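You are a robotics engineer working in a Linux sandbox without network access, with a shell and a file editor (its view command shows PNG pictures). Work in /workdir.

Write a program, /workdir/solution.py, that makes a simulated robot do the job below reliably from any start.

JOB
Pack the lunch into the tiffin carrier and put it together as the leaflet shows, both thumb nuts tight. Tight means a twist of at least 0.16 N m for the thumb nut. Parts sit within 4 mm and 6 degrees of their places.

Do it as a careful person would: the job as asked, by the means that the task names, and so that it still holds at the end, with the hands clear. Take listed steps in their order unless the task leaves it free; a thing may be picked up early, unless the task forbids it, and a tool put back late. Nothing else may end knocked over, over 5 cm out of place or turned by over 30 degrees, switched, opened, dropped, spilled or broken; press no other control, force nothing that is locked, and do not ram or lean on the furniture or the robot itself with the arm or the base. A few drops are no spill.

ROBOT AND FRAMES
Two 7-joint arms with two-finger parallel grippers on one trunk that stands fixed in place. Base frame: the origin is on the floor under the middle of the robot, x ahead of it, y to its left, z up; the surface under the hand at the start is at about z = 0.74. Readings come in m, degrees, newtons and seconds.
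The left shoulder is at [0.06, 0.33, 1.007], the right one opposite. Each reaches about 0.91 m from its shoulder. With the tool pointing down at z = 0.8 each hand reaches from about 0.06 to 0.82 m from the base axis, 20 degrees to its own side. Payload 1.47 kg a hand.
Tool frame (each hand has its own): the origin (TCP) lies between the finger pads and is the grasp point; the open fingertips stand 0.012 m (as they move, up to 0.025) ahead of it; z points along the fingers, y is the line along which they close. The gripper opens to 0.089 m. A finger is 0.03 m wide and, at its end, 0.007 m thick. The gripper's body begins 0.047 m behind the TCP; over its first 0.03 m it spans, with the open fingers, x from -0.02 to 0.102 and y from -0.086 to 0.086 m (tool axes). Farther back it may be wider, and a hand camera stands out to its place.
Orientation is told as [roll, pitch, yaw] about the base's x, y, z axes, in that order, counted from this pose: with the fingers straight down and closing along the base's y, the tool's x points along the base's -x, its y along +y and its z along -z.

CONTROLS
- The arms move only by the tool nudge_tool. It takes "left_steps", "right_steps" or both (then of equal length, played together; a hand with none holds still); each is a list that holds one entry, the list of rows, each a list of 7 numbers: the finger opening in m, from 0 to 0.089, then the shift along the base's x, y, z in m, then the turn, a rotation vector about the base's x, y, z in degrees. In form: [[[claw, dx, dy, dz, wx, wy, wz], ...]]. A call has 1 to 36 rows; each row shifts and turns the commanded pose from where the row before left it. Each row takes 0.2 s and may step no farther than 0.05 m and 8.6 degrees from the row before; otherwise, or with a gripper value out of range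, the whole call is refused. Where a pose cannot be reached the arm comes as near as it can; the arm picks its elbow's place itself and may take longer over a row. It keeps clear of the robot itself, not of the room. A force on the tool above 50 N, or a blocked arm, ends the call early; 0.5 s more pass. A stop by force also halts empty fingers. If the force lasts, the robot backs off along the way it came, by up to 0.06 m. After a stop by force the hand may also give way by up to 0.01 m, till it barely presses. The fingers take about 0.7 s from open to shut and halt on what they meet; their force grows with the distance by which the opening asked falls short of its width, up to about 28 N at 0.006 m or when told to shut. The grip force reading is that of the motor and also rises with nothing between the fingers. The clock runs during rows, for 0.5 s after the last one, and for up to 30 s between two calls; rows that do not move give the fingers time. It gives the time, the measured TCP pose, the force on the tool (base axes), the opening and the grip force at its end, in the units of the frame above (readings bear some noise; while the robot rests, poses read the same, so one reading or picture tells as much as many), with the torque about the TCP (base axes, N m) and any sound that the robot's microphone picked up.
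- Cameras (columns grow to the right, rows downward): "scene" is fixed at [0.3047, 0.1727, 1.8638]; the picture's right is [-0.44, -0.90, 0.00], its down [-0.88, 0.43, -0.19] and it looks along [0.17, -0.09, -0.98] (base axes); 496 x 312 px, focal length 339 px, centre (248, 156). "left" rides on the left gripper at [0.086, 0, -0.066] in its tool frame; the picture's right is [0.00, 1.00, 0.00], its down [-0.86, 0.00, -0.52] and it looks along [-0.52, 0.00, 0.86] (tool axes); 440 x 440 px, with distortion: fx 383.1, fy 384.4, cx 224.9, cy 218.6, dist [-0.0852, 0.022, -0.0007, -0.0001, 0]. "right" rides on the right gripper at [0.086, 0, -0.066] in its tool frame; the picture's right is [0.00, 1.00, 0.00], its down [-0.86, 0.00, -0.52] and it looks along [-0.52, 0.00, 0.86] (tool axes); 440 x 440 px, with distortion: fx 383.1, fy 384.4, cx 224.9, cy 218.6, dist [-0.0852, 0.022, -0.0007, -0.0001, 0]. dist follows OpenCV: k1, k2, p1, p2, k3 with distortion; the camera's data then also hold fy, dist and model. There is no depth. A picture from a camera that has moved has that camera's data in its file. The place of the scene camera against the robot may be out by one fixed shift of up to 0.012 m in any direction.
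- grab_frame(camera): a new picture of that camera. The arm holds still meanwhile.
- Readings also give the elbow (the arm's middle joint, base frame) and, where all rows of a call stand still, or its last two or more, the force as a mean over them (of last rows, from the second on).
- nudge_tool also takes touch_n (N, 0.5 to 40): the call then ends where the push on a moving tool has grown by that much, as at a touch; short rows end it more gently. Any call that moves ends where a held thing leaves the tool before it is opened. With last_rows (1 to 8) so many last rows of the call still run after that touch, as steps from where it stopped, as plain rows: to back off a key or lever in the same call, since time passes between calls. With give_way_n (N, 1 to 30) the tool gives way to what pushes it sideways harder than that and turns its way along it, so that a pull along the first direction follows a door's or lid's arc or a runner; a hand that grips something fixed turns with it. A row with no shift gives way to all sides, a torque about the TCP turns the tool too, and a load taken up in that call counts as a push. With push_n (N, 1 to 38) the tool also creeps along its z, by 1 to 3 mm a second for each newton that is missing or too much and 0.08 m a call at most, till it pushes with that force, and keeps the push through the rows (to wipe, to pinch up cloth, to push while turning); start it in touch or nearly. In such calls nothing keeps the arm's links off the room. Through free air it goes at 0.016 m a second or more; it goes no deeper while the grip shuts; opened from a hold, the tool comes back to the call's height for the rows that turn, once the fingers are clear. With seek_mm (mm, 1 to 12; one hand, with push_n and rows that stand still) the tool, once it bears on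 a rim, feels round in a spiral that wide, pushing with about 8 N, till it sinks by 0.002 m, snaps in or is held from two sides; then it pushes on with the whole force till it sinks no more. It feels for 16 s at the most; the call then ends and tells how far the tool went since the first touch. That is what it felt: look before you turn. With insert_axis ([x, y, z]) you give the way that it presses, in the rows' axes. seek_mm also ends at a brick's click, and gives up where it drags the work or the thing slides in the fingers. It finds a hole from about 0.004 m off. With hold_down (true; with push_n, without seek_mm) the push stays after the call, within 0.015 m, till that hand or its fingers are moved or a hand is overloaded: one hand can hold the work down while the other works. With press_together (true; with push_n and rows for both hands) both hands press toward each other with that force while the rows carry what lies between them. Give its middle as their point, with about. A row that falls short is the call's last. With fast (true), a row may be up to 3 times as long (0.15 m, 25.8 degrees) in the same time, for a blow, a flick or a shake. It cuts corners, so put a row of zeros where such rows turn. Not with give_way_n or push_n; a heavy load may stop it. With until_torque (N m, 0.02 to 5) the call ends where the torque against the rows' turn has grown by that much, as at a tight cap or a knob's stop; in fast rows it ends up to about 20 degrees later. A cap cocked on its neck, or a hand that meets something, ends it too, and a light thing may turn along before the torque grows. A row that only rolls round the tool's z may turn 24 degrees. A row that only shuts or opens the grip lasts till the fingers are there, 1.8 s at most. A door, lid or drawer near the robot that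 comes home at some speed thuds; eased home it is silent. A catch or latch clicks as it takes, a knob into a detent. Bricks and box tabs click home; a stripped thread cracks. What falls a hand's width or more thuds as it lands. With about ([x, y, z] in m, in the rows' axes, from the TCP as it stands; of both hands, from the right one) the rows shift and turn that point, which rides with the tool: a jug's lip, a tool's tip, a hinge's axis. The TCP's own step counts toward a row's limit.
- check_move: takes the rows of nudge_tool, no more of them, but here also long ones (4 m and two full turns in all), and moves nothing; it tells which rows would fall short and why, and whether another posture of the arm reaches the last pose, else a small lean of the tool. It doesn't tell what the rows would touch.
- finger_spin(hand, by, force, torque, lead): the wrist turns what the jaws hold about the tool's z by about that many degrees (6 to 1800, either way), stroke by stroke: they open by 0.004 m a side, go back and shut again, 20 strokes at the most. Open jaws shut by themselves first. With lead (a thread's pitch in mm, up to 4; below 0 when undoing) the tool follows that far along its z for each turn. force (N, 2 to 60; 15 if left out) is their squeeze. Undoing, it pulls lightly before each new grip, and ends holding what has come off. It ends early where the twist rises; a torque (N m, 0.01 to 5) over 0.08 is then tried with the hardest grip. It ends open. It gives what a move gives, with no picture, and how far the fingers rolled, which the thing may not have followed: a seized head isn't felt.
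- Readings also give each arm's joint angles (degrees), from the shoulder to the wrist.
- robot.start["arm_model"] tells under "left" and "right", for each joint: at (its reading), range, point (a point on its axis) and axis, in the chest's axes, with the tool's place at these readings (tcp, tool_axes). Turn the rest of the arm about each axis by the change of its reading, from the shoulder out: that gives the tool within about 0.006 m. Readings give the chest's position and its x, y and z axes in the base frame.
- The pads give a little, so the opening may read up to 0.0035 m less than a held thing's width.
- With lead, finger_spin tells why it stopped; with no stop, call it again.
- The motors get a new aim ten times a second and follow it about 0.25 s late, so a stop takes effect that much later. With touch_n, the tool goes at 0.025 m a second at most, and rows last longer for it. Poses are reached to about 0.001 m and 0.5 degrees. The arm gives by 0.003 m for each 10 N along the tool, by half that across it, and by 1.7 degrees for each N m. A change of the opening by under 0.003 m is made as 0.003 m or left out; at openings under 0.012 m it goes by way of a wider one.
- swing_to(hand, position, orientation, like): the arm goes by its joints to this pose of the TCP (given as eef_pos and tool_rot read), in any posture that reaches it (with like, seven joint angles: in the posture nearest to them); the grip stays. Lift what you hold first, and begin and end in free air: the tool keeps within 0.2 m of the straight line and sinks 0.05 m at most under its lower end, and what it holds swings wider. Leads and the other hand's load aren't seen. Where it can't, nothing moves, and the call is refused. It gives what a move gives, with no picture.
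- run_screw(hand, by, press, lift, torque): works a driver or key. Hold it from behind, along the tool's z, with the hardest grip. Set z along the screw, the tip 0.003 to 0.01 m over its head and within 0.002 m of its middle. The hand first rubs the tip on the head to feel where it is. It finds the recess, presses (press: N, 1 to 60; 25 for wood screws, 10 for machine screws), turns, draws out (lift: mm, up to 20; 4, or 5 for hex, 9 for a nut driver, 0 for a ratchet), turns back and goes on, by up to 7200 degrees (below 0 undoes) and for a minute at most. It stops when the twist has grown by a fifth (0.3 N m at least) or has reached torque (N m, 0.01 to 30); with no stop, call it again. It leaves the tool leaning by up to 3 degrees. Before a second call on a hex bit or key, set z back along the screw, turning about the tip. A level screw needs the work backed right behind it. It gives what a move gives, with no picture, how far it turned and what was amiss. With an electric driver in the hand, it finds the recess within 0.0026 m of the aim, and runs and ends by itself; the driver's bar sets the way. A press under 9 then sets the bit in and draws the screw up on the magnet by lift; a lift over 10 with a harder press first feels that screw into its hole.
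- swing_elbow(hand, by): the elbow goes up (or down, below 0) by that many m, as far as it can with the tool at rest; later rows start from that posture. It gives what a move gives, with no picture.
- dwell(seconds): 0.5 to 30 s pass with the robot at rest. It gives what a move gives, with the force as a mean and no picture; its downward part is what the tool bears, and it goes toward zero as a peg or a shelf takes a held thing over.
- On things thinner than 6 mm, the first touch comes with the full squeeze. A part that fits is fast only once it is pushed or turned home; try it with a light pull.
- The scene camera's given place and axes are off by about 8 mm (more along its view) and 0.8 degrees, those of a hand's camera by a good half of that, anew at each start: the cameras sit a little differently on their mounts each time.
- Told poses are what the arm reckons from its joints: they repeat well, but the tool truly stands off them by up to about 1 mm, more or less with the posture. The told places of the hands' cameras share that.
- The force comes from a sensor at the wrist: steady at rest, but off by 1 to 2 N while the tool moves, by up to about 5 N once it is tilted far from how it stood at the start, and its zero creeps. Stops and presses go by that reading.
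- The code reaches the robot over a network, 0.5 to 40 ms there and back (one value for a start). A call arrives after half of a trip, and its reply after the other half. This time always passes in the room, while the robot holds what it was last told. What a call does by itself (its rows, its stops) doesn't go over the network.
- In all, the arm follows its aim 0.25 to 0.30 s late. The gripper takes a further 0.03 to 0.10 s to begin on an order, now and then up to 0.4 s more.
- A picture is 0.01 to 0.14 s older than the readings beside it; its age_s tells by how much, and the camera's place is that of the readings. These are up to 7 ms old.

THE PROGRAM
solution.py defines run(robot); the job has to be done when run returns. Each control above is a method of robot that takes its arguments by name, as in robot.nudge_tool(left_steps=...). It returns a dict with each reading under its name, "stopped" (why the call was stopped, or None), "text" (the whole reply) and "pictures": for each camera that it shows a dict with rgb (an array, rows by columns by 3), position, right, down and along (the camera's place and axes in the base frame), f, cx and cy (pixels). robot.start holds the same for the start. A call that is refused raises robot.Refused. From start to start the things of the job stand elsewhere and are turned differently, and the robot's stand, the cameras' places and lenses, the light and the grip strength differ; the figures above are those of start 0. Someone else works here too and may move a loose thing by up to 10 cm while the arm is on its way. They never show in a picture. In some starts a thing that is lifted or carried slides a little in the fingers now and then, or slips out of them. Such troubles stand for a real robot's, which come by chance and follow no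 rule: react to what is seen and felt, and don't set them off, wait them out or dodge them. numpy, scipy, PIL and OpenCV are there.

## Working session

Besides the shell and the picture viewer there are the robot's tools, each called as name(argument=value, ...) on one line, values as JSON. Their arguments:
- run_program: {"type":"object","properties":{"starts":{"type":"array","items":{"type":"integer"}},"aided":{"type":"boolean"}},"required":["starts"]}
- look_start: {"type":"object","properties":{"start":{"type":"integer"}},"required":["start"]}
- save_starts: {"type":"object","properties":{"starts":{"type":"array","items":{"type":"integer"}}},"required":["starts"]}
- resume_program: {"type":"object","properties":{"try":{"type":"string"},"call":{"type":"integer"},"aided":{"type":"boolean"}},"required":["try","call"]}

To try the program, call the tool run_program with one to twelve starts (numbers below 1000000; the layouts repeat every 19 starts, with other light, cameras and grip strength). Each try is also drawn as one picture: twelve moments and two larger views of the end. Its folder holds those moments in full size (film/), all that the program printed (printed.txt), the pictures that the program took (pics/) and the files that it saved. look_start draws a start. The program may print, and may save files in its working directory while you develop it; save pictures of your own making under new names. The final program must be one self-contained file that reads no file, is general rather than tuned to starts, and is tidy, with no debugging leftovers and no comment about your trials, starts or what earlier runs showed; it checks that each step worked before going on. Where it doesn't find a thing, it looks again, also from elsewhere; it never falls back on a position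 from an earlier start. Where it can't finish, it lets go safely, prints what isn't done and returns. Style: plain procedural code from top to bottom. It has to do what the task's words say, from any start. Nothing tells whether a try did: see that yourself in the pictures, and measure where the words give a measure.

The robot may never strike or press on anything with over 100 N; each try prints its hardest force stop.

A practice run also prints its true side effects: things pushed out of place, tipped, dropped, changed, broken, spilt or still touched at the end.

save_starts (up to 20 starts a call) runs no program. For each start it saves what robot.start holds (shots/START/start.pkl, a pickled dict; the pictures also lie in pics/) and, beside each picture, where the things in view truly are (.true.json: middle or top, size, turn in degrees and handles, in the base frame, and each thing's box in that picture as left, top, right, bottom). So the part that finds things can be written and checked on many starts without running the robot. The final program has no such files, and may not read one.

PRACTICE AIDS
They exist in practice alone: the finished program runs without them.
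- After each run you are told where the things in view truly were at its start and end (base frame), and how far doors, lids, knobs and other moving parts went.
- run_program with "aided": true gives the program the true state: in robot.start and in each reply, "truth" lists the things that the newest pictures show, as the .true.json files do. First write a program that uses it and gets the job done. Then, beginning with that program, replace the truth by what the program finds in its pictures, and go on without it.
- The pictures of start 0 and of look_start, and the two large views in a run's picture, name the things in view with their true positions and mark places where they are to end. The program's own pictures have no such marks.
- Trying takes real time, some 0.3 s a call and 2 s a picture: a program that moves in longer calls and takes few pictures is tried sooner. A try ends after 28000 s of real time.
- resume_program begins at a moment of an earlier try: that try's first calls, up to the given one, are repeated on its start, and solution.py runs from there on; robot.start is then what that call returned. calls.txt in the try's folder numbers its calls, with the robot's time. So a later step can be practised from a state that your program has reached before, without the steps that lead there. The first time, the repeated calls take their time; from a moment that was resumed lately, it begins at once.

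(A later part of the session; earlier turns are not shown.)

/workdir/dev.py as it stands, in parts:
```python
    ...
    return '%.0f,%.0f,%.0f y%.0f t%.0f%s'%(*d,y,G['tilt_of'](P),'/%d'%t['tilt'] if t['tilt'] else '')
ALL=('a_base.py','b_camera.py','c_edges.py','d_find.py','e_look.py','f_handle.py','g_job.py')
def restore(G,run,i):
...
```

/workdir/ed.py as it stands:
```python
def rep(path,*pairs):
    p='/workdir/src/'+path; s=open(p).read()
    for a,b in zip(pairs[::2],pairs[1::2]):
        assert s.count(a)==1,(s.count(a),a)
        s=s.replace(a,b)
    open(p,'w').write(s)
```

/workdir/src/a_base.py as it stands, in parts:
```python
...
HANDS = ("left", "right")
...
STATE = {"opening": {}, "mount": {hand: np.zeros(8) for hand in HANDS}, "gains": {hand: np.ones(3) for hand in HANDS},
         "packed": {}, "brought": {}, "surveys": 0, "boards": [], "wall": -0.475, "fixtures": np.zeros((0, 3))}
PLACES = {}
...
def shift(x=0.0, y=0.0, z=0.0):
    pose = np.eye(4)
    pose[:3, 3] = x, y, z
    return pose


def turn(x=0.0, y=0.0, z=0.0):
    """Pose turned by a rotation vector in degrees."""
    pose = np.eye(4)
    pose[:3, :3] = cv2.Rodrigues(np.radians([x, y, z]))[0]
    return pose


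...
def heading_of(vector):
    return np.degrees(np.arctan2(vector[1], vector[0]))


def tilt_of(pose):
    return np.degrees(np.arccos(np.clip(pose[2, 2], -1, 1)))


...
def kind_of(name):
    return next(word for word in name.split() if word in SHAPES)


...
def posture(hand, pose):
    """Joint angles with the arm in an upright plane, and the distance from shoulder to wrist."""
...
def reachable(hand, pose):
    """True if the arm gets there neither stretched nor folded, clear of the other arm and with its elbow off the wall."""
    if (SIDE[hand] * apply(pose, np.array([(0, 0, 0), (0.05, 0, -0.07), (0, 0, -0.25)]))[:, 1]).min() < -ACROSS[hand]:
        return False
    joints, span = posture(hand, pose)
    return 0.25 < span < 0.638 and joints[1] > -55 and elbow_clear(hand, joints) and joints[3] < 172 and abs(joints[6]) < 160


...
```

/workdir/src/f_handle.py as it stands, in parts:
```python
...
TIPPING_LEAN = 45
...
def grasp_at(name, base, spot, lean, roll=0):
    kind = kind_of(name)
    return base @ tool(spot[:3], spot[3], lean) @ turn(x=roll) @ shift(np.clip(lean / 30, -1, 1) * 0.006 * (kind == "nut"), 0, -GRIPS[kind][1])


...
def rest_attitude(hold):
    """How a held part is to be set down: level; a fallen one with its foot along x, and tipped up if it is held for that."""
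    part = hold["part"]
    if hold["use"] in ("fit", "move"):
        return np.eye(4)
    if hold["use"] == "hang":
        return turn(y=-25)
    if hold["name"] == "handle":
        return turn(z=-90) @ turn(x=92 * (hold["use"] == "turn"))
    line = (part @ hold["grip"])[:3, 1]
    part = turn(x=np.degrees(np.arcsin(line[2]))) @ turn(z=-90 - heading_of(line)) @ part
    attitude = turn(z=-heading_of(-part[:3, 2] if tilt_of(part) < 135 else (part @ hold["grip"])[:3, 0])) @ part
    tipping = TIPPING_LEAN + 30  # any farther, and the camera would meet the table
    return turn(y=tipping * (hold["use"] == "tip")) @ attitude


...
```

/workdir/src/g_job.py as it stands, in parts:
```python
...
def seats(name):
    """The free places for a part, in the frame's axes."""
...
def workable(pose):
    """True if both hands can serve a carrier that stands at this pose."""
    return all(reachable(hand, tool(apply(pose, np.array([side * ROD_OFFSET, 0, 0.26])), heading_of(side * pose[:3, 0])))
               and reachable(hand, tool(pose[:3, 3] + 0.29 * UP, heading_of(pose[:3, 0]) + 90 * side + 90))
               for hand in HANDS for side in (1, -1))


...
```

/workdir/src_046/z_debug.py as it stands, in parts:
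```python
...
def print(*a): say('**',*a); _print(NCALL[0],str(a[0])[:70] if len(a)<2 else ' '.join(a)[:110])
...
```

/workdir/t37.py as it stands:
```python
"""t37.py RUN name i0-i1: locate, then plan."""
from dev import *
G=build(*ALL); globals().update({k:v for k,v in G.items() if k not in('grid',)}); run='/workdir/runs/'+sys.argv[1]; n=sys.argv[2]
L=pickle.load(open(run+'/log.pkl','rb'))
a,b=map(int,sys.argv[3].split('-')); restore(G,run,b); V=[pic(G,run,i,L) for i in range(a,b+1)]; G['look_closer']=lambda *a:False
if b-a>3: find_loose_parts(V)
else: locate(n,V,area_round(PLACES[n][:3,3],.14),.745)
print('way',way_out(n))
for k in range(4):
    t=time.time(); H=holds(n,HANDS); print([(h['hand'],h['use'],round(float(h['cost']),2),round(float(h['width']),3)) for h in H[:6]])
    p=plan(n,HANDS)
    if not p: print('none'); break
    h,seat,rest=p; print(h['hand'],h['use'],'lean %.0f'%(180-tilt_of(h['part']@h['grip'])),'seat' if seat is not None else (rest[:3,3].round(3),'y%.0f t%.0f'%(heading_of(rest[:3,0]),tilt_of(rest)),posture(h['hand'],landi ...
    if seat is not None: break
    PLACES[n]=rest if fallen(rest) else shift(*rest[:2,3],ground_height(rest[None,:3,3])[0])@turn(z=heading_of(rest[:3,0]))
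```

```bash
cd /workdir && python - <<'EOF'
from ed import rep
rep('f_handle.py','''    attitude = turn(z=-heading_of(-part[:3, 2] if tilt_of(part) < 135 else (part @ hold["grip"])[:3, 0])) @ part
    tipping = TIPPING_LEAN + 30  # any farther, and the camera would meet the table
''','''    if kind_of(hold["name"]) == "parcel" and hold["use"] == "turn":
        x, _, z = max(part[:3, :3].T, key=lambda axis: abs(axis[2]))
        part = turn(y=-np.degrees(np.arctan(x / z))) @ part
    attitude = turn(z=-heading_of(-part[:3, 2] if tilt_of(part) < 135 else (part @ hold["grip"])[:3, 0])) @ part
    tipping = min(tilt_of(part), TIPPING_LEAN + 30)  # any farther, and the camera would meet the table
''')
EOF
cat src/z_debug.py; (timeout 550 python t37.py 047_start60 "parcel 2" 77-78;  timeout 250 python t37.py 047_start64 "blue pot" 129-130; timeout 250 python t37.py 047_start62 "parcel 2" 91-92 ) 2>&1 | cut -c1-220
```

```text
# ======== debug wrapper (development only)
import pickle, time, traceback
NAMES={'tiffin frame':'frame','green tier':'green tier','yellow tier':'yellow tier','pink tier':'pink tier','sticky rice parcel':'parcel','dressing pot':'red pot','peanut pot':'blue pot','noodle salad helping':'noodles','tiffin lid':'lid','carrying handle':'handle','thumb nut':'nut'}
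LOG=[]; TAG=['']; NCALL=[0]
_print=print; OUT=open('dbg.txt','w')
def say(*a): _print('%4d %4.0fs'%(NCALL[0],STATE['reading']['time_s']),*a,file=OUT,flush=True)
def print(*a): say('**',*a); _print(NCALL[0],str(a[0])[:70] if len(a)<2 else ' '.join(a)[:110])
def versus(name,pose):
    ts=[t for l in LOG[-3:][::-1] for t in l['truth'] or [] if NAMES.get(t['name'])==sort_of(name)]
    if not ts: return 'at %s y%.0f t%.0f'%(middle(name,pose).round(3),heading_of(pose[:3,0]),tilt_of(pose))
    c=middle(name,pose); t=min(ts,key=lambda t:round(length(c-t['centre']),2))
    return 'at %s err %s y%.1f t%.0f/%d'%(c.round(3),((c-t['centre'])*1000).round(1),0 if kind_of(name) in ROUND else (heading_of(pose[:3,0])-t['yaw']+90)%180-90,tilt_of(pose),t['tilt'])
_command=command
def command(name,**a):
    NCALL[0]+=1; before=STATE['reading']
    try: s=_command(name,**a)
    except Setback as e:
        if 'refused' in str(e): NCALL[0]-=1; say('  refused',name,a)
        raise
    if s and not ('touch_n' in a and 'changed by as' in s): say('  stop',name,s[:150])
    if s and 'blocked' in s:
        for r in (before,STATE['reading']): say('   ',*[r[h+k] for h in HANDS if h in s for k in('_joint angles','_elbow','_eef_pos','_tool_rot')])
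        say('   ',str(a)[:300])
    if name=='finger_spin': h=a['hand']; say('  spin',a['torque'],STATE['reading'].get('fingers rolled'),STATE['reading'].get('strokes'),STATE['reading'][h+'_eef_pos'],STATE['reading'][h+'_moment'],STATE['reading'][h+'_ft_force'])
    return s
def take_picture(hand):
    play(hand,[np.zeros(6)]); NCALL[0]+=1
    r=STATE['robot'].grab_frame(camera=hand); pic=dict(r['pictures'][hand]); view=make_view(hand,pic,tool_pose(hand),gap(hand))
    cv2.imwrite('d%03d.png'%len(LOG),pic.pop('rgb')[...,::-1])
    LOG.append(dict(tag=TAG[0],hand=hand,pic=pic,tool=tool_pose(hand),gap=gap(hand),truth=r.get('truth'),call=NCALL[0],state=pickle.dumps(({k:v for k,v in STATE.items() if k not in('robot','reading','fixtures')},PLACES))))
    return view
def wrap(fname,after=None,tag=None):
    f=globals()[fname]
    def g(*a,**k):
        old=TAG[0]
        if tag: TAG[0]=tag(*a)
        try: r=f(*a,**k)
        finally: TAG[0]=old
        if after: after(r,*a)
        return r
    globals()[fname]=g
def keep(label):
    pickle.dump(({k:v for k,v in STATE.items() if k not in('robot','reading')},PLACES),open('state_%04d.pkl'%NCALL[0],'wb')); pickle.dump(LOG,open('log.pkl','wb')); say('==',label)
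def stock(r,*a):
    for n,p in PLACES.items():
        if n in STATE['packed']: continue
        ts=[t for l in LOG[-40:] for t in l['truth'] or [] if NAMES.get(t['name'])==sort_of(n)]
        if ts:
            t=min(ts,key=lambda t:length(middle(n,p)-t['centre'])); e=middle(n,p)-t['centre']
            if length(e)>0.003 or abs(tilt_of(p)-t['tilt'])>5: say('  survey',n,(e*1000).round(),round(tilt_of(p)),t['tilt'])
    say('  wall %.3f'%STATE['wall'],'missing',[n for n in SEARCH_ORDER if n not in PLACES])
wrap('survey',tag=lambda *a:'survey'); wrap('calibrate',tag=lambda *a:'cal')
wrap('fit_mount',lambda r,h,*a:say('mount',h,(STATE['mount'][h]*np.r_[[1000]*3,[1]*5]).round(2),'%.2f'%r))
wrap('find_loose_parts',stock)
wrap('look_at',lambda r,h,n:say('look',h,n,versus(n,PLACES[n])),lambda h,n:'look '+n)
wrap('measure_carrier',lambda r,h:say('carrier',h,len(LOG),PLACES['frame'][:3,3].round(4),'%.2f'%heading_of(PLACES['frame'][:3,0]),'m%.2f/%.2f'%(match('frame',r,PLACES['frame']),edge_score(r,PLACES['frame'],carrier_edges((),.11),1.)),versus('frame',PLACES['frame']).split('err')[-1]),lambda h:'carrier')
wrap('take',lambda r,hold,v:say('take',hold['hand'],hold['name'],hold['use'],r,'c%.2f'%hold['cost'],versus(hold['name'],hold['part']),'gap',gap(hold['hand']),STATE['reading'][hold['hand']+'_grip_force']),lambda hold,v:'hover '+hold['name'])
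_measure_hold=measure_hold
def measure_hold(hold):
    TAG[0]='held '+hold['name']; g=hold['grip']; r=_measure_hold(hold); d=inverse(g)@hold['grip']; p=LOG[-1]['tool']@inverse(hold['grip']); dp=inverse(LOG[-1]['tool']@inverse(g))@p
    say('held',len(LOG)-1,'moved',(dp[:3,3]*1000).round(1),Rotation.from_matrix(dp[:3,:3]).as_rotvec(degrees=True).round(1),'m%.2f'%edge_score([r],p,HELD_EDGES.get(kind_of(hold['name']),RIM),1.),versus(hold['name'],p).split('err')[-1]); return r
_edge_score=edge_score
def edge_score(*a): STATE['dbg']=_edge_score(*a); return STATE['dbg']
wrap('lower',lambda r,h,d,*a:say('  lower %.1f left %.1f'%(d*1000,r*1000),'z',STATE['reading'][h+'_eef_pos'][2],STATE['reading'][h+'_ft_force'],STATE['reading'][h+'_moment']))
_check_hold=check_hold
def check_hold(hold):
    try: _check_hold(hold)
    except Setback: say('  gap',gap(hold['hand']),STATE['reading'][hold['hand']+'_grip_force'],'asked',STATE['opening'][hold['hand']]); raise
_still=still_there
def still_there(n,V):
    r=_still(n,V); p=fit_part(n,V,PLACES[n],FREE/4,(8,6,4,3)) if V else PLACES[n]; v=versus(n,PLACES[n])
    say('  near',n,r,len(LOG)-1,'m%.2f'%(match(n,V,p) if V else -1),'d%.1f'%(1e3*length(middle(n,p)-middle(n,PLACES[n])))); return r
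def nut_angles(hand):
    take_picture(hand); T={t['name']+str(round(t['centre'][1],1)):t for t in LOG[-1]['truth'] or [] if t['name'] in('thumb nut','carrying handle')}
    f=[t['yaw'] for t in T.values() if 'handle' in t['name']]
    return [round((t['yaw']-f[0])%360) for t in sorted(T.values(),key=lambda t:t['centre'][1]) if 'nut' in t['name']]+f if f else ''
wrap('stroke',lambda r,h:say('  stroke',h,'%.2f'%r,nut_angles(h)))
wrap('carrier_seen',lambda r,h,v:say('  seen %.2f'%r))
wrap('aimed_at_rod',lambda r,v,g:say('  rod',((r-g)[:2,3]*1e3).round(1),'m%.2f'%STATE['dbg']))
wrap('put_down',lambda r,hold,g:say('put',hold['name'],g[:3,3].round(3)))
_confirm=confirm; _fit_packed=fit_packed
def fit_packed(*a): STATE['dbgp'],STATE['dbg']=_fit_packed(*a); return STATE['dbgp'],STATE['dbg']
STATE['dbgp']=np.eye(4)
def confirm(n,s,h):
    try: return _confirm(n,s,h)
    finally: m=inverse(PLACES['frame']@s)@STATE['dbgp']; say('confirm',n,'m%.2f'%STATE['dbg'],'fit',(m[:3,3]*1e3).round(1),'%.0f t%.0f'%(heading_of(m[:3,0]),tilt_of(m)),'seat',versus(n,PLACES['frame']@s).split('err')[-1])
_persist=persist
def persist(step,*a):
    if RESUME and (step.__name__=='explore' or step.__name__=='install' and a[0] in STATE['packed']) and step.__name__ not in RESUME[1:]: return
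    keep(step.__name__+str(a)); return _persist(step,*a)
RESUME=PRELUDE=None
_run=run
def run(robot):
    t0=time.time()
    if RESUME:
        s,p=pickle.loads(RESUME[0]); STATE.update(s); PLACES.update(p)
    try:
        if PRELUDE: STATE.update(robot=robot,reading=robot.start,hold=None); STATE['opening']={h:gap(h) for h in HANDS}; PRELUDE()
        _run(robot)
    except Exception: say(traceback.format_exc()); _print(traceback.format_exc()[-120:])
    finally: keep('end %.0f s real, %.0f s cpu'%(time.time()-t0,time.process_time()))
way [0. 0. 0.]
[('left', 'turn', 1.94, 0.028), ('left', 'turn', 1.97, 0.028), ('right', 'turn', 2.04, 0.028), ('right', 'turn', 2.05, 0.028), ('left', 'turn', 2.11, 0.028), ('left', 'turn', 2.15, 0.028)]
left turn lean 11 (array([ 0.337, -0.13 ,  0.776]), 'y-178 t80', array([  45.,   38.,    0.,   95.,    0.,   67., -131.])) 3.9s
[('left', 'tip', 0.3, 0.038), ('right', 'tip', 0.43, 0.038), ('left', 'turn', 1.05, 0.038), ('left', 'turn', 1.07, 0.038), ('right', 'turn', 1.08, 0.038), ('right', 'turn', 1.09, 0.038)]
left tip lean 45 (array([0.562, 0.21 , 0.742]), 'y-103 t5', array([13., 49.,  0., 76.,  0., 84.,  0.])) 0.4s
[('left', 'fit', 0.1, 0.052), ('left', 'fit', 0.1, 0.052), ('left', 'move', 0.4, 0.038), ('left', 'move', 0.56, 0.052), ('left', 'move', 0.56, 0.052), ('left', 'move', 0.57, 0.038)]
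left fit lean 0 seat 0.1s
way [0. 0. 0.]
[('right', 'fit', 0.01, 0.042), ('right', 'fit', 0.03, 0.042), ('right', 'fit', 0.05, 0.042), ('right', 'fit', 0.06, 0.042), ('right', 'fit', 0.17, 0.042), ('right', 'fit', 0.18, 0.042)]
right fit lean 0 (array([ 0.336, -0.158,  0.75 ]), 'y32 t0', array([ 32.,  -6.,   0., 158.,   0.,  28.,   0.])) 2.1s
[('right', 'fit', 0.01, 0.042), ('right', 'fit', 0.03, 0.042), ('right', 'fit', 0.03, 0.042), ('right', 'fit', 0.04, 0.042), ('right', 'fit', 0.04, 0.042), ('left', 'fit', 0.05, 0.042)]
left fit lean 0 seat 0.5s
way [0. 0. 0.]
[('right', 'turn', 1.06, 0.038), ('right', 'turn', 1.06, 0.038), ('right', 'turn', 1.07, 0.038), ('right', 'turn', 1.19, 0.038), ('right', 'turn', 1.2, 0.038), ('right', 'turn', 1.21, 0.038)]
right turn lean 1 (array([ 0.596, -0.434,  0.766]), 'y-101 t90', array([-11.,  25.,   0., 119.,   0.,  32.,  -0.])) 0.3s
[('right', 'tip', 0.04, 0.038), ('right', 'turn', 1.0, 0.038), ('right', 'turn', 1.02, 0.038), ('right', 'turn', 1.02, 0.038), ('right', 'turn', 1.4, 0.028), ('right', 'turn', 1.4, 0.028)]
right tip lean 45 (array([ 0.469, -0.191,  0.757]), 'y-101 t15', array([ 12.,  30.,   0., 108.,   0.,  70.,  20.])) 0.2s
[('right', 'fit', 0.07, 0.052), ('right', 'fit', 0.13, 0.052), ('right', 'move', 0.43, 0.038), ('right', 'move', 0.52, 0.052), ('right', 'move', 0.54, 0.052), ('right', 'move', 0.57, 0.038)]
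right fit lean 0 seat 0.1s
```

```bash
cd /workdir && timeout 500 python t37.py 047_start65 "blue pot" 124-126 2>&1 | cut -c1-220;  timeout 200 python t37.py 047_start65 "red pot" 124-126 2>&1 | cut -c1-220; cat t_reg.py; echo; cat /tmp/reg.txt | tail -40; pgrep -f t_reg.py
```

```text
way [0. 0. 0.]
[('left', 'fit', 0.01, 0.042), ('left', 'fit', 0.01, 0.042), ('left', 'fit', 0.02, 0.042), ('left', 'fit', 0.03, 0.042), ('left', 'fit', 0.04, 0.042), ('left', 'fit', 0.04, 0.042)]
left fit lean 0 (array([ 0.384, -0.078,  0.75 ]), 'y-52 t0', array([ 52.,  24.,   0., 116.,   0.,  39.,   0.])) 14.2s
[('left', 'fit', 0.0, 0.042), ('left', 'fit', 0.02, 0.042), ('left', 'fit', 0.02, 0.042), ('right', 'fit', 0.02, 0.042), ('left', 'fit', 0.03, 0.042), ('left', 'fit', 0.03, 0.042)]
left fit lean 0 (array([ 0.384, -0.078,  0.75 ]), 'y-52 t0', array([ 52.,  24.,   0., 116.,   0.,  39.,  -0.])) 14.8s
[('left', 'fit', 0.0, 0.042), ('left', 'fit', 0.02, 0.042), ('left', 'fit', 0.02, 0.042), ('right', 'fit', 0.02, 0.042), ('left', 'fit', 0.03, 0.042), ('left', 'fit', 0.03, 0.042)]
left fit lean 0 (array([ 0.384, -0.078,  0.75 ]), 'y-52 t0', array([ 52.,  24.,   0., 116.,   0.,  39.,  -0.])) 15.6s
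[('left', 'fit', 0.0, 0.042), ('left', 'fit', 0.02, 0.042), ('left', 'fit', 0.02, 0.042), ('right', 'fit', 0.02, 0.042), ('left', 'fit', 0.03, 0.042), ('left', 'fit', 0.03, 0.042)]
left fit lean 0 (array([ 0.384, -0.078,  0.75 ]), 'y-52 t0', array([ 52.,  24.,   0., 116.,   0.,  39.,  -0.])) 16.6s
way [0. 0. 0.]
[('left', 'move', 0.94, 0.042), ('left', 'move', 0.97, 0.042), ('right', 'move', 1.02, 0.042), ('right', 'move', 1.05, 0.042), ('left', 'move', 1.07, 0.042), ('left', 'move', 1.1, 0.042)]
left move lean 0 (array([ 0.384, -0.11 ,  0.75 ]), 'y-54 t0', array([ 54.,  27.,   0., 112.,   0.,  42.,   0.])) 24.6s
[('left', 'fit', 0.0, 0.042), ('left', 'fit', 0.02, 0.042), ('left', 'fit', 0.02, 0.042), ('left', 'fit', 0.03, 0.042), ('left', 'fit', 0.03, 0.042), ('left', 'fit', 0.05, 0.042)]
left fit lean 0 (array([ 0.384, -0.11 ,  0.75 ]), 'y-54 t0', array([ 54.,  28.,   0., 110.,   0.,  42.,  -0.])) 19.2s
[('left', 'fit', 0.0, 0.042), ('left', 'fit', 0.02, 0.042), ('left', 'fit', 0.02, 0.042), ('left', 'fit', 0.03, 0.042), ('left', 'fit', 0.03, 0.042), ('left', 'fit', 0.05, 0.042)]
left fit lean 0 (array([ 0.384, -0.11 ,  0.75 ]), 'y-54 t0', array([ 54.,  28.,   0., 110.,   0.,  42.,  -0.])) 16.5s
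[('left', 'fit', 0.0, 0.042), ('left', 'fit', 0.02, 0.042), ('left', 'fit', 0.02, 0.042), ('left', 'fit', 0.03, 0.042), ('left', 'fit', 0.03, 0.042), ('left', 'fit', 0.05, 0.042)]
left fit lean 0 (array([ 0.384, -0.11 ,  0.75 ]), 'y-54 t0', array([ 54.,  28.,   0., 110.,   0.,  42.,  -0.])) 16.5s
"""Regression of near looks against the truth: python t_reg.py [name filter] [srcdir]"""
from dev import *
import dev
flt=sys.argv[1] if len(sys.argv)>1 else ''
G={}; d=sys.argv[2] if len(sys.argv)>2 else 'src'; exec(''.join(open(d+'/'+p).read() for p in ALL[:5]),G); globals().update({k:v for k,v in G.items() if not k.startswith('__') and k not in('grid',)})
R={}
for run in sorted(glob.glob('runs/01[67]_*')+glob.glob('runs/02[3-9]_*')+glob.glob('runs/0[3-9]?_*')):
    if not os.path.exists(run+'/log.pkl'): continue
    L=pickle.load(open(run+'/log.pkl','rb')); seen=[]
    for i,l in enumerate(L):
        if not l['truth'] or not l['tag'].startswith('look '+flt) and not (l['tag'].startswith('look') and flt in l['tag']) or (i+1<len(L) and L[i+1]['tag']==l['tag']): continue
        n=l['tag'][5:]; idx=[j for j in (i-2,i-1,i) if L[j]['tag']==l['tag']][-3 if n=='frame' else -2:]
        s,p=pickle.loads(l['state']); STATE.update(s); PLACES.clear(); PLACES.update(p); c=middle(n,p[n])
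        T=[t for j in idx for t in L[j]['truth'] if NAMES.get(t['name'])==sort_of(n)]
        if not T: continue
        t=min(T,key=lambda t:length(c-t['centre'])); key=(n,tuple(t['centre']))
        if length(c-t['centre'])>.05 or seen.count(key)>=2: continue
        seen.append(key); V=[pic(G,run,j,L) for j in idx]
        ok=locate(n,V,area_round(c,.14),footing(n,*c[:2])[2]); P=PLACES[n]; e=(middle(n,P)-t['centre'])*1e3
        y=0 if kind_of(n) in ROUND or t['tilt']>45 else (heading_of(P[:3,0])-t['yaw']+90)%180-90
        m=match(n,prepared(n,V,c),P); dt=abs(tilt_of(P)-t['tilt'])
        if kind_of(n)=='parcel': dt=min(dt,abs(180-tilt_of(P)-t['tilt']))
        R.setdefault(kind_of(n),[]).append((length(e[:2]),abs(y),m))
        if not ok or length(e)>3 or abs(y)>4 or dt>8: print(run[5:],i,n,ok,e.round(1),'y%.0f t%.0f/%d m%.2f'%(y,tilt_of(P),t['tilt'],m),flush=True)
for k,r in R.items(): r=np.array(r); print(k,len(r),'xy',np.percentile(r[:,0],[50,95]).round(1),'yaw',np.percentile(r[:,1],[50,95]).round(1),'m',np.percentile(r[:,2],[0,5,50]).round(2))

016_start3 154 handle False [42.6 -5.  -7. ] y-3 t88/0 m0.07
016_start3 195 handle False [ 8.9  5.9 17. ] y-1 t0/0 m0.10
017_start3 43 parcel 1 True [-0.7  0.4 -2.4] y1 t1/11 m0.91
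023_start12 471 nut 2 True [-3.7 -0.3 -0. ] y0 t89/90 m0.75
029_start8 51 parcel 1 True [-1.1 -0.1  0.3] y-0 t3/19 m0.99
029_start8 346 nut 2 True [-1.4 -0.3  0. ] y0 t0/180 m0.83
029_start9 61 parcel 2 True [ 1.4 -0.  -0.7] y5 t19/0 m0.93
032_start54 55 parcel 1 True [-1.3  1.  -5. ] y1 t0/18 m0.83
032_start54 82 parcel 2 False [-1.  -0.2  0. ] y0 t0/0 m0.64
032_start55 71 parcel 2 True [ 0.8 -0.5 -1.1] y-2 t14/0 m0.94
032_start56 147 noodles True [2.  2.7 0. ] y-0 t0/0 m0.91
047_start57 250 nut 1 True [-3.4 -3.2 -0. ] y0 t90/90 m0.86
047_start60 78 parcel 2 True [ 3.2 -0.5 -0.7] y0 t89/93 m0.73
047_start60 84 parcel 2 False [-0.2 -9.8 -9. ] y0 t22/93 m0.29
047_start62 84 parcel 2 True [-1.2 -3.   0.2] y0 t73/90 m0.71
047_start62 92 parcel 2 False [-1.1  0.9  1.4] y0 t86/90 m0.56
047_start62 100 parcel 2 False [3.9 0.9 1. ] y0 t93/90 m0.59
047_start62 108 parcel 2 True [-5.1  3.7 -5.5] y0 t82/90 m0.64
047_start62 116 parcel 2 False [3.9 0.9 0.4] y0 t91/90 m0.60
047_start62 124 parcel 2 True [-5.   3.1 -1.6] y0 t73/90 m0.65
047_start62 132 parcel 2 False [1.9 1.9 1.5] y0 t94/90 m0.56
047_start62 140 parcel 2 False [0.9 0.9 1.7] y0 t95/90 m0.59
047_start62 160 parcel 2 True [-2.8 -2.8 -6.5] y0 t85/90 m0.66
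047_start62 168 parcel 2 True [ -1.4  -5.  -10.3] y0 t180/90 m0.44
047_start62 176 parcel 2 False [1.9 1.1 1.3] y0 t95/90 m0.65
047_start62 184 parcel 2 False [-0.4  1.2  1.2] y0 t85/90 m0.75
047_start62 192 parcel 2 False [1.9 0.1 0.9] y0 t92/90 m0.73
047_start62 208 parcel 2 False [2.9 0.1 1.1] y0 t94/90 m0.68
047_start62 216 parcel 2 True [-3.2  3.1  4.1] y0 t111/90 m0.64
047_start62 237 parcel 2 True [ -0.1  -3.1 -10. ] y0 t86/90 m0.64
047_start62 253 parcel 2 True [-5.8  2.5 -6.2] y0 t81/90 m0.64
047_start62 261 parcel 2 False [0.9 0.9 1. ] y0 t92/90 m0.64
047_start62 269 parcel 2 True [-5.6  3.2 -5.6] y0 t81/90 m0.61
047_start62 277 parcel 2 False [0.9 1.5 1. ] y0 t94/90 m0.58
047_start62 285 parcel 2 True [-2.6  5.4  4.8] y0 t72/90 m0.70
047_start62 314 parcel 2 True [-4.7  3.7 -4.2] y0 t83/90 m0.65
047_start62 330 parcel 2 False [0.7 1.  0.7] y0 t88/90 m0.66
047_start62 338 parcel 2 True [-1.6 -0.1 -6. ] y0 t86/90 m0.71
047_start62 362 parcel 2 False [2.9 1.9 1.3] y0 t93/90 m0.57
047_start62 370 parcel 2 False [0.9 1.9 0.5] y0 t91/90 m0.66
6143
6145
```

```bash
cd /workdir && cat > /tmp/t.py <<'EOF'
import sys; sys.argv=['x','047_start65','blue pot','124-126']
sys.path.insert(0,'/workdir')
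src=open('/workdir/t37.py').read().replace('range(4)','range(0)')
exec(src)
print(PLACES['frame'][:3,3],heading_of(PLACES['frame'][:3,0]),list(STATE['packed']),workable(PLACES['frame']),STATE['wall'])
print([s[:3,3] for s in seats(n)], STATE['packed']['red pot'][:3,3])
for h in HANDS:
  for s in seats(n):
    for a in range(0,360,30):
        pose=PLACES['frame']@s@grasp_at(n,np.eye(4),(0,0,.025,a),0)
        print(h,a,reachable(h,pose),reachable(h,shift(z=1.0-pose[2,3])@pose),posture(h,shift(z=1.0-pose[2,3])@pose)[0].round(),posture(h,shift(z=1.0-pose[2,3])@pose)[1].round(3)) if a in(0,30,330) else 0
EOF
timeout 550 python /tmp/t.py 2>&1 | cut -c1-300; grep -n "carrier\|take\|\*\*" runs/047_start65/dbg.txt | head -60 | cut -c1-170
```

```text
way [0. 0. 0.]
[0.46492061 0.14605102 0.74      ] 126.00883928362852 ['green tier', 'parcel 1', 'parcel 2', 'yellow tier', 'red pot', 'blue pot'] True -0.4895779457667398
[] [-2.80000000e-02  3.42901104e-18  6.00000000e-02]
9: 146  193s take left frame fit True c0.07 at [0.545 0.155 0.838] err [-0.1 -0.   0.2] y0.0 t0/0 gap 0.0059 27.5
13: 172  223s carrier left 38 [0.4646 0.1465 0.74  ] 125.55 m0.66/0.75  [-0.4  0.5  0.2] y-0.5 t0/0
16: 200  254s take left green tier fit True c0.02 at [0.422 0.504 0.776] err [ 0.3 -0.2  0. ] y-0.5 t0/0 gap 0.0055 26.8
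21: 233  298s carrier left 46 [0.4646 0.1464 0.74  ] 125.49 m0.79/0.71  [-0.4  0.4  0.2] y-0.5 t0/0
24: 243  314s carrier right 49 [0.4654 0.1459 0.74  ] 125.71 m0.72/0.74  [ 0.4 -0.1  0.2] y-0.3 t0/0
27: 271  355s take right parcel 1 move True c0.51 at [ 0.322 -0.182  0.759] err [-0.4  0.2 -0.3] y-0.8 t3/19 gap 0.0508 4.5
31: 301  391s carrier right 57 [0.4654 0.1461 0.74  ] 125.51 m0.72/0.70  [0.4 0.1 0.2] y-0.5 t0/0
34: 323  424s take right parcel 1 fit True c0.00 at [ 0.58  -0.333  0.754] err [ 0.  -0.3  0. ] y-0.6 t0/0 gap 0.0504 3.8
38: 349  460s carrier right 65 [0.4654 0.146  0.74  ] 125.51 m0.59/0.73  [0.4 0.  0.2] y-0.5 t0/0
41: 358  469s carrier right 68 [0.4653 0.146  0.74  ] 125.57 m0.61/0.75  [0.3 0.  0.2] y-0.4 t0/0
44: 386  504s take right parcel 2 fit True c0.04 at [0.313 0.129 0.754] err [0.2 0.1 0. ] y0.3 t0/0 gap 0.0504 4.1
48: 416  543s carrier right 76 [0.4652 0.1461 0.74  ] 125.44 m0.59/0.76  [0.2 0.1 0.2] y0.4 t0/0
51: 426  557s carrier left 79 [0.4647 0.1461 0.74  ] 125.39 m0.55/0.78  [-0.3  0.1  0.2] y0.4 t0/0
54: 454  589s take left yellow tier fit True c0.03 at [0.49  0.331 0.776] err [-0.5 -0.3  0. ] y-0.3 t0/0 gap 0.0053 27.3
59: 485  630s carrier left 87 [0.4647 0.1462 0.74  ] 125.56 m0.62/0.67  [-0.3  0.2  0.2] y-0.4 t0/0
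62: 494  638s carrier left 90 [0.4645 0.1463 0.74  ] 125.52 m0.59/0.66  [-0.5  0.3  0.2] y-0.5 t0/0
65: 522  672s take left red pot fit True c0.00 at [ 0.404 -0.048  0.766] err [0.1 0.  0.5] y0.0 t0/0 gap 0.0411 17.7
69: 551  708s carrier left 98 [0.4646 0.1462 0.74  ] 125.58 m0.63/0.67  [-0.4  0.2  0.2] y-0.4 t0/0
72: 560  717s carrier left 101 [0.4648 0.1463 0.74  ] 125.58 m0.66/0.69  [-0.2  0.3  0.2] y-0.4 t0/0
75: 588  749s take left blue pot fit True c0.01 at [ 0.313 -0.032  0.756] err [-0.1  0.3  0.5] y0.0 t0/0 gap 0.0416 17.3
77: 591  755s ** Setback: dropped blue pot.
79: 663  859s carrier left 127 [0.4648 0.146  0.74  ] 125.56 m0.71/0.67  [-0.2  0.   0.2] y-0.4 t0/0
81: 672  868s carrier left 130 [0.4648 0.1461 0.74  ] 125.58 m0.70/0.66  [-0.2  0.1  0.2] y-0.4 t0/0
82: 678  874s ** Setback: the blue pot is not where it was.
85: 750  970s carrier left 154 [0.4647 0.1464 0.74  ] 125.55 m0.70/0.71  [-0.3  0.4  0.2] y-0.5 t0/0
87: 759  979s carrier left 157 [0.4647 0.1463 0.74  ] 125.49 m0.69/0.69  [-0.3  0.3  0.2] y-0.5 t0/0
88: 765  986s ** Setback: the blue pot is not where it was.
91: 831 1076s carrier left 179 [0.4645 0.1462 0.74  ] 125.61 m0.66/0.72  [-0.5  0.2  0.2] y-0.4 t0/0
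93: 840 1084s carrier left 182 [0.4645 0.1464 0.74  ] 125.64 m0.60/0.59  [-0.5  0.4  0.2] y-0.4 t0/0
94: 846 1090s ** Setback: the blue pot is not where it was.
97: 912 1183s carrier left 204 [0.4647 0.1462 0.74  ] 125.56 m0.72/0.69  [-0.3  0.2  0.2] y-0.4 t0/0
99: 921 1191s carrier left 207 [0.4647 0.1462 0.74  ] 125.51 m0.68/0.69  [-0.3  0.2  0.2] y-0.5 t0/0
100: 927 1197s ** Setback: the blue pot is not where it was.
101: 927 1197s ** Not done (gave up after 5 attempts): blue pot, pink tier, noodles, lid, handle, nut 1, nut 2, tightening the nuts
```

```bash
cd /workdir && cat t_sur.py; (timeout 7000 python t_sur.py 0 1 'runs/047_*' > /tmp/sur.txt 2>&1 &); sleep 200; tail -n +41 /tmp/reg.txt; cat /tmp/sur.txt
```

```text
"""Regression of surveys against the truth: python t_sur.py PART NPARTS [glob]"""
from dev import *
G=build(*ALL[:5]); globals().update({k:v for k,v in G.items() if not k.startswith('__') and k not in('grid',)}); G['look_closer']=lambda *a:False
jobs=[]
for run in sorted(sum([glob.glob('runs/'+g) for g in (sys.argv[3:] or ['01[67]_*','023_*'])],[])):
    if not os.path.exists(run+'/log.pkl'): continue
    L=pickle.load(open(run+'/log.pkl','rb')); starts=[i for i,l in enumerate(L) if l['tag']=='survey' and (i==0 or L[i-1]['tag']!='survey') and i+14<len(L)]
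    jobs+=[(run,L,i) for i in (starts[:1] if not run.startswith('runs/023') else starts[:5])]
for run,L,i in jobs[int(sys.argv[1])::int(sys.argv[2])]:
    j=next(k for k in range(i+13,len(L)) if L[k]['tag'] not in('cal','survey')); s,p=pickle.loads(L[j]['state']); STATE.update(s); PLACES.clear(); PLACES.update({k:v for k,v in p.items() if k in s['packed'] or k=='frame' and s['packed']})
    V=[pic(G,run,k,L) for k in range(i,i+13)]; T=[t for v in V for t in v['truth']]; find_loose_parts(V); o=[]
    for n in SEARCH_ORDER:
        if n in s['packed'] or n=='frame' and s['packed']: continue
        if n not in PLACES: o.append(n+' missing'); continue
        c=middle(n,PLACES[n]); t=min([t for t in T if NAMES.get(t['name'])==sort_of(n)] or [None],key=lambda t:t and length(c-t['centre']))
        if t is None: o.append(n+' phantom'); continue
        y=0 if kind_of(n) in ROUND or t['tilt']>45 else (heading_of(PLACES[n][:3,0])-t['yaw']+90)%180-90
        if length(c-t['centre'])>.005 or abs(y)>6 or abs(tilt_of(PLACES[n])-t['tilt'])>12: o.append('%s %s y%.0f t%.0f/%d'%(n,((c-t['centre'])*1e3).round(),y,tilt_of(PLACES[n]),t['tilt']))
    print(run[5:],i,*o,flush=True)
047_start62 370 parcel 2 False [0.9 1.9 0.5] y0 t91/90 m0.66
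047_start65 50 parcel 1 True [-0.8  0.1  2.4] y-0 t3/19 m0.98
047_start69 287 nut 2 True [-4.8 -0.4 -0. ] y0 t91/90 m0.89
047_start69 323 nut 2 True [-4.9 -1.2 -0.2] y0 t91/90 m0.86
047_start69 339 nut 2 True [-3.4  3.8 -0. ] y0 t95/90 m0.75
frame 40 xy [0.6 1.4] yaw [0.1 0.4] m [0.53 0.57 0.66]
tier 140 xy [0.5 1.2] yaw [0.3 0.5] m [0.73 0.77 0.91]
parcel 165 xy [0.8 4.4] yaw [0.3 1.6] m [0.29 0.61 0.91]
pot 115 xy [0.5 1.2] yaw [0. 0.] m [0.73 0.77 0.95]
noodles 55 xy [0.8 2. ] yaw [1.4 2.8] m [0.79 0.81 0.9 ]
lid 36 xy [0.4 0.7] yaw [0. 0.] m [0.99 1.   1.  ]
handle 52 xy [0.5 1.3] yaw [0.1 0.5] m [0.07 0.83 0.95]
nut 111 xy [0.5 2.3] yaw [0. 0.] m [0.73 0.77 0.91]
```

```bash
cd /workdir && sed -i "/if kind_of(n)=='parcel': dt=min/d" t_reg.py && (timeout 7000 python t_sur.py 0 1 '047_*' '032_*' '029_*' > /tmp/sur.txt 2>&1 &); (timeout 3000 python t_reg.py parcel > /tmp/reg.txt 2>&1 &); cat mk.sh; ./mk.sh; wc solution.py; cp -r src src_048
```

```text
#!/bin/bash
cd /workdir; cat src/a_base.py src/b_camera.py src/c_edges.py src/d_find.py src/e_look.py src/f_handle.py src/g_job.py "$@" > solution.py; python -m py_compile solution.py && wc -l solution.py
2018 solution.py
 2018 12519 98375 solution.py
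```

run_program(starts=[70,71])

```text
start 70: the program ran to its end; ended at 1865 s after 1250 calls; force stops 0; side effects: none; picture: runs/048_start70/film.png
truly, at the start (base frame, m): tiffin frame middle [0.639, 0.05, 0.838], turned -176.0 degrees; green tier middle [0.541, 0.409, 0.776], turned 4.0 degrees; yellow tier middle [0.567, 0.231, 0.776], turned -180.0 degrees; pink tier middle [0.761, 0.254, 0.776], turned 72.0 degrees; sticky rice parcel middle [0.466, -0.137, 0.76], turned -57.0 degrees; dressing pot middle [0.665, -0.071, 0.755], turned 48.0 degrees; sticky rice parcel middle [0.703, -0.174, 0.764], turned -70.0 degrees; peanut pot middle [0.524, -0.397, 0.765], turned 0.0 degrees; noodle salad helping middle [0.62, -0.165, 0.765], turned 90.0 degrees; tiffin lid middle [0.66, -0.33, 0.764], turned 90.0 degrees; carrying handle middle [0.765, -0.23, 0.788], turned 90.0 degrees; thumb nut middle [0.603, -0.442, 0.747], turned 121.0 degrees; thumb nut middle [0.759, 0.12, 0.747], turned -180.0 degrees; tier board middle [0.647, 0.308, 0.745], turned -90.0 degrees; lunch board middle [0.64, -0.26, 0.745], turned -90.0 degrees
truly, at the end (base frame, m): tiffin frame middle [0.555, 0.019, 0.838], turned -84.0 degrees; green tier middle [0.554, 0.019, 0.771], turned -84.0 degrees; yellow tier middle [0.556, 0.02, 0.819], turned 96.0 degrees; pink tier middle [0.555, 0.02, 0.867], turned -84.0 degrees; tiffin lid middle [0.555, 0.021, 0.901], turned 126.0 degrees; carrying handle middle [0.555, 0.02, 0.921], turned 96.0 degrees; thumb nut middle [0.563, -0.057, 0.93], turned 146.0 degrees; thumb nut middle [0.547, 0.096, 0.93], turned 154.0 degrees
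The carrier is packed and both nuts are tight.

start 71: the program ran to its end; ended at 2021 s after 1364 calls; force stops 0; side effects: none; picture: runs/048_start71/film.png
truly, at the start (base frame, m): tiffin frame middle [0.563, 0.007, 0.838], turned -91.0 degrees; green tier middle [0.467, 0.409, 0.776], turned -80.0 degrees; yellow tier middle [0.489, 0.206, 0.776], turned -88.0 degrees; pink tier middle [0.688, 0.375, 0.776], turned 147.0 degrees; sticky rice parcel middle [0.697, -0.097, 0.754], turned -107.0 degrees; dressing pot middle [0.378, -0.274, 0.765], turned 178.0 degrees; sticky rice parcel middle [0.422, -0.211, 0.764], turned 91.0 degrees; peanut pot middle [0.403, -0.389, 0.765], turned -151.0 degrees; noodle salad helping middle [0.529, -0.156, 0.765], turned -107.0 degrees; tiffin lid middle [0.542, -0.294, 0.764], turned -91.0 degrees; carrying handle middle [0.652, -0.236, 0.788], turned 87.0 degrees; thumb nut middle [0.717, -0.185, 0.747], turned -43.0 degrees; thumb nut middle [0.434, -0.049, 0.747], turned 110.0 degrees; lunch board middle [0.525, -0.261, 0.745], turned -93.0 degrees; tier board middle [0.55, 0.3, 0.745], turned -90.0 degrees
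truly, at the end (base frame, m): tiffin frame middle [0.561, 0.006, 0.838], turned -91.0 degrees; green tier middle [0.561, 0.005, 0.771], turned -91.0 degrees; yellow tier middle [0.561, 0.006, 0.819], turned -91.0 degrees; pink tier middle [0.561, 0.006, 0.867], turned 89.0 degrees; tiffin lid middle [0.562, 0.005, 0.901], turned -61.0 degrees; carrying handle middle [0.561, 0.007, 0.921], turned 89.0 degrees; thumb nut middle [0.56, -0.071, 0.93], turned -78.0 degrees; thumb nut middle [0.562, 0.083, 0.93], turned 107.0 degrees; tier board middle [0.55, 0.3, 0.745], turned -90.0 degrees
Setback: the noodles slipped out of the fingers.
Setback: the fingers met something at the nut 1.
The carrier is packed and both nuts are tight.
```

View /workdir/runs/048_start71/film.png

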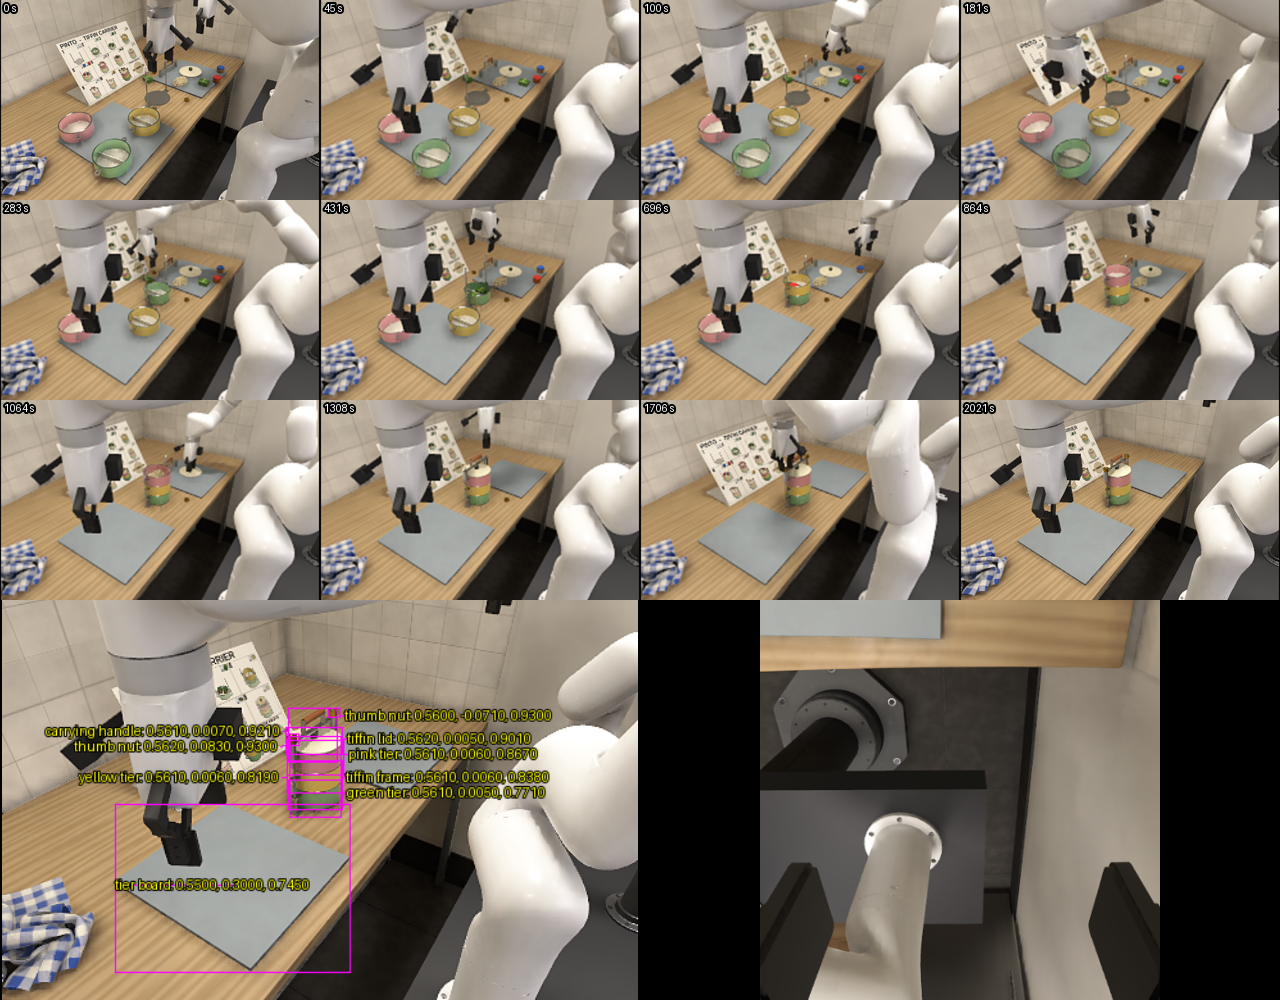

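```bash
cd /workdir; grep -v 047_start62 /tmp/reg.txt; cat /tmp/sur.txt; ls runs/048_start71; cat runs/048_start71/printed.txt; head -5 runs/048_start71/calls.txt
```

```text
016_start3 43 parcel 1 True [-0.7  0.6 -1.9] y1 t1/11 m0.90
017_start3 43 parcel 1 True [-0.7  0.4 -2.4] y1 t1/11 m0.91
029_start8 51 parcel 1 True [-1.1 -0.1  0.3] y-0 t3/19 m0.99
029_start9 61 parcel 2 True [ 1.4 -0.  -0.7] y5 t19/0 m0.93
032_start54 55 parcel 1 True [-1.3  1.  -5. ] y1 t0/18 m0.83
032_start54 82 parcel 2 False [-1.  -0.2  0. ] y0 t0/0 m0.64
032_start55 71 parcel 2 True [ 0.8 -0.5 -1.1] y-2 t14/0 m0.94
047_start60 78 parcel 2 True [ 3.2 -0.5 -0.7] y0 t89/93 m0.73
047_start60 84 parcel 2 False [-0.2 -9.8 -9. ] y0 t22/93 m0.29
047_start65 50 parcel 1 True [-0.8  0.1  2.4] y-0 t3/19 m0.98
parcel 165 xy [0.8 4.4] yaw [0.3 1.6] m [0.29 0.61 0.91]
029_start10 0
029_start2 0
029_start4 0
029_start5 0
029_start8 0 parcel 1 [-2.  0. -5.] y-1 t0/19
029_start9 0
032_start44 0
032_start50 0
032_start51 0
032_start52 0
032_start53 0
032_start54 0 parcel 1 [-1. -1. -5.] y1 t0/18
032_start55 0
032_start56 0
047_start57 0
047_start58 0
047_start59 0
047_start60 0 parcel 1 [-3. -2. -5.] y2 t0/11
047_start61 0
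047_start62 0
047_start64 0
047_start65 0 parcel 1 [-2.  0. -5.] y-1 t0/19
047_start66 0
047_start67 0
047_start68 0
047_start69 0
calls.txt
film
film.png
pics
printed.txt
solution.py
Setback: the noodles slipped out of the fingers.
Setback: the fingers met something at the nut 1.
The carrier is packed and both nuts are tight.
1 1.0 s nudge_tool
2 1.9 s nudge_tool
3 5.6 s swing_to
4 7.2 s swing_to
5 10.9 s swing_to
```

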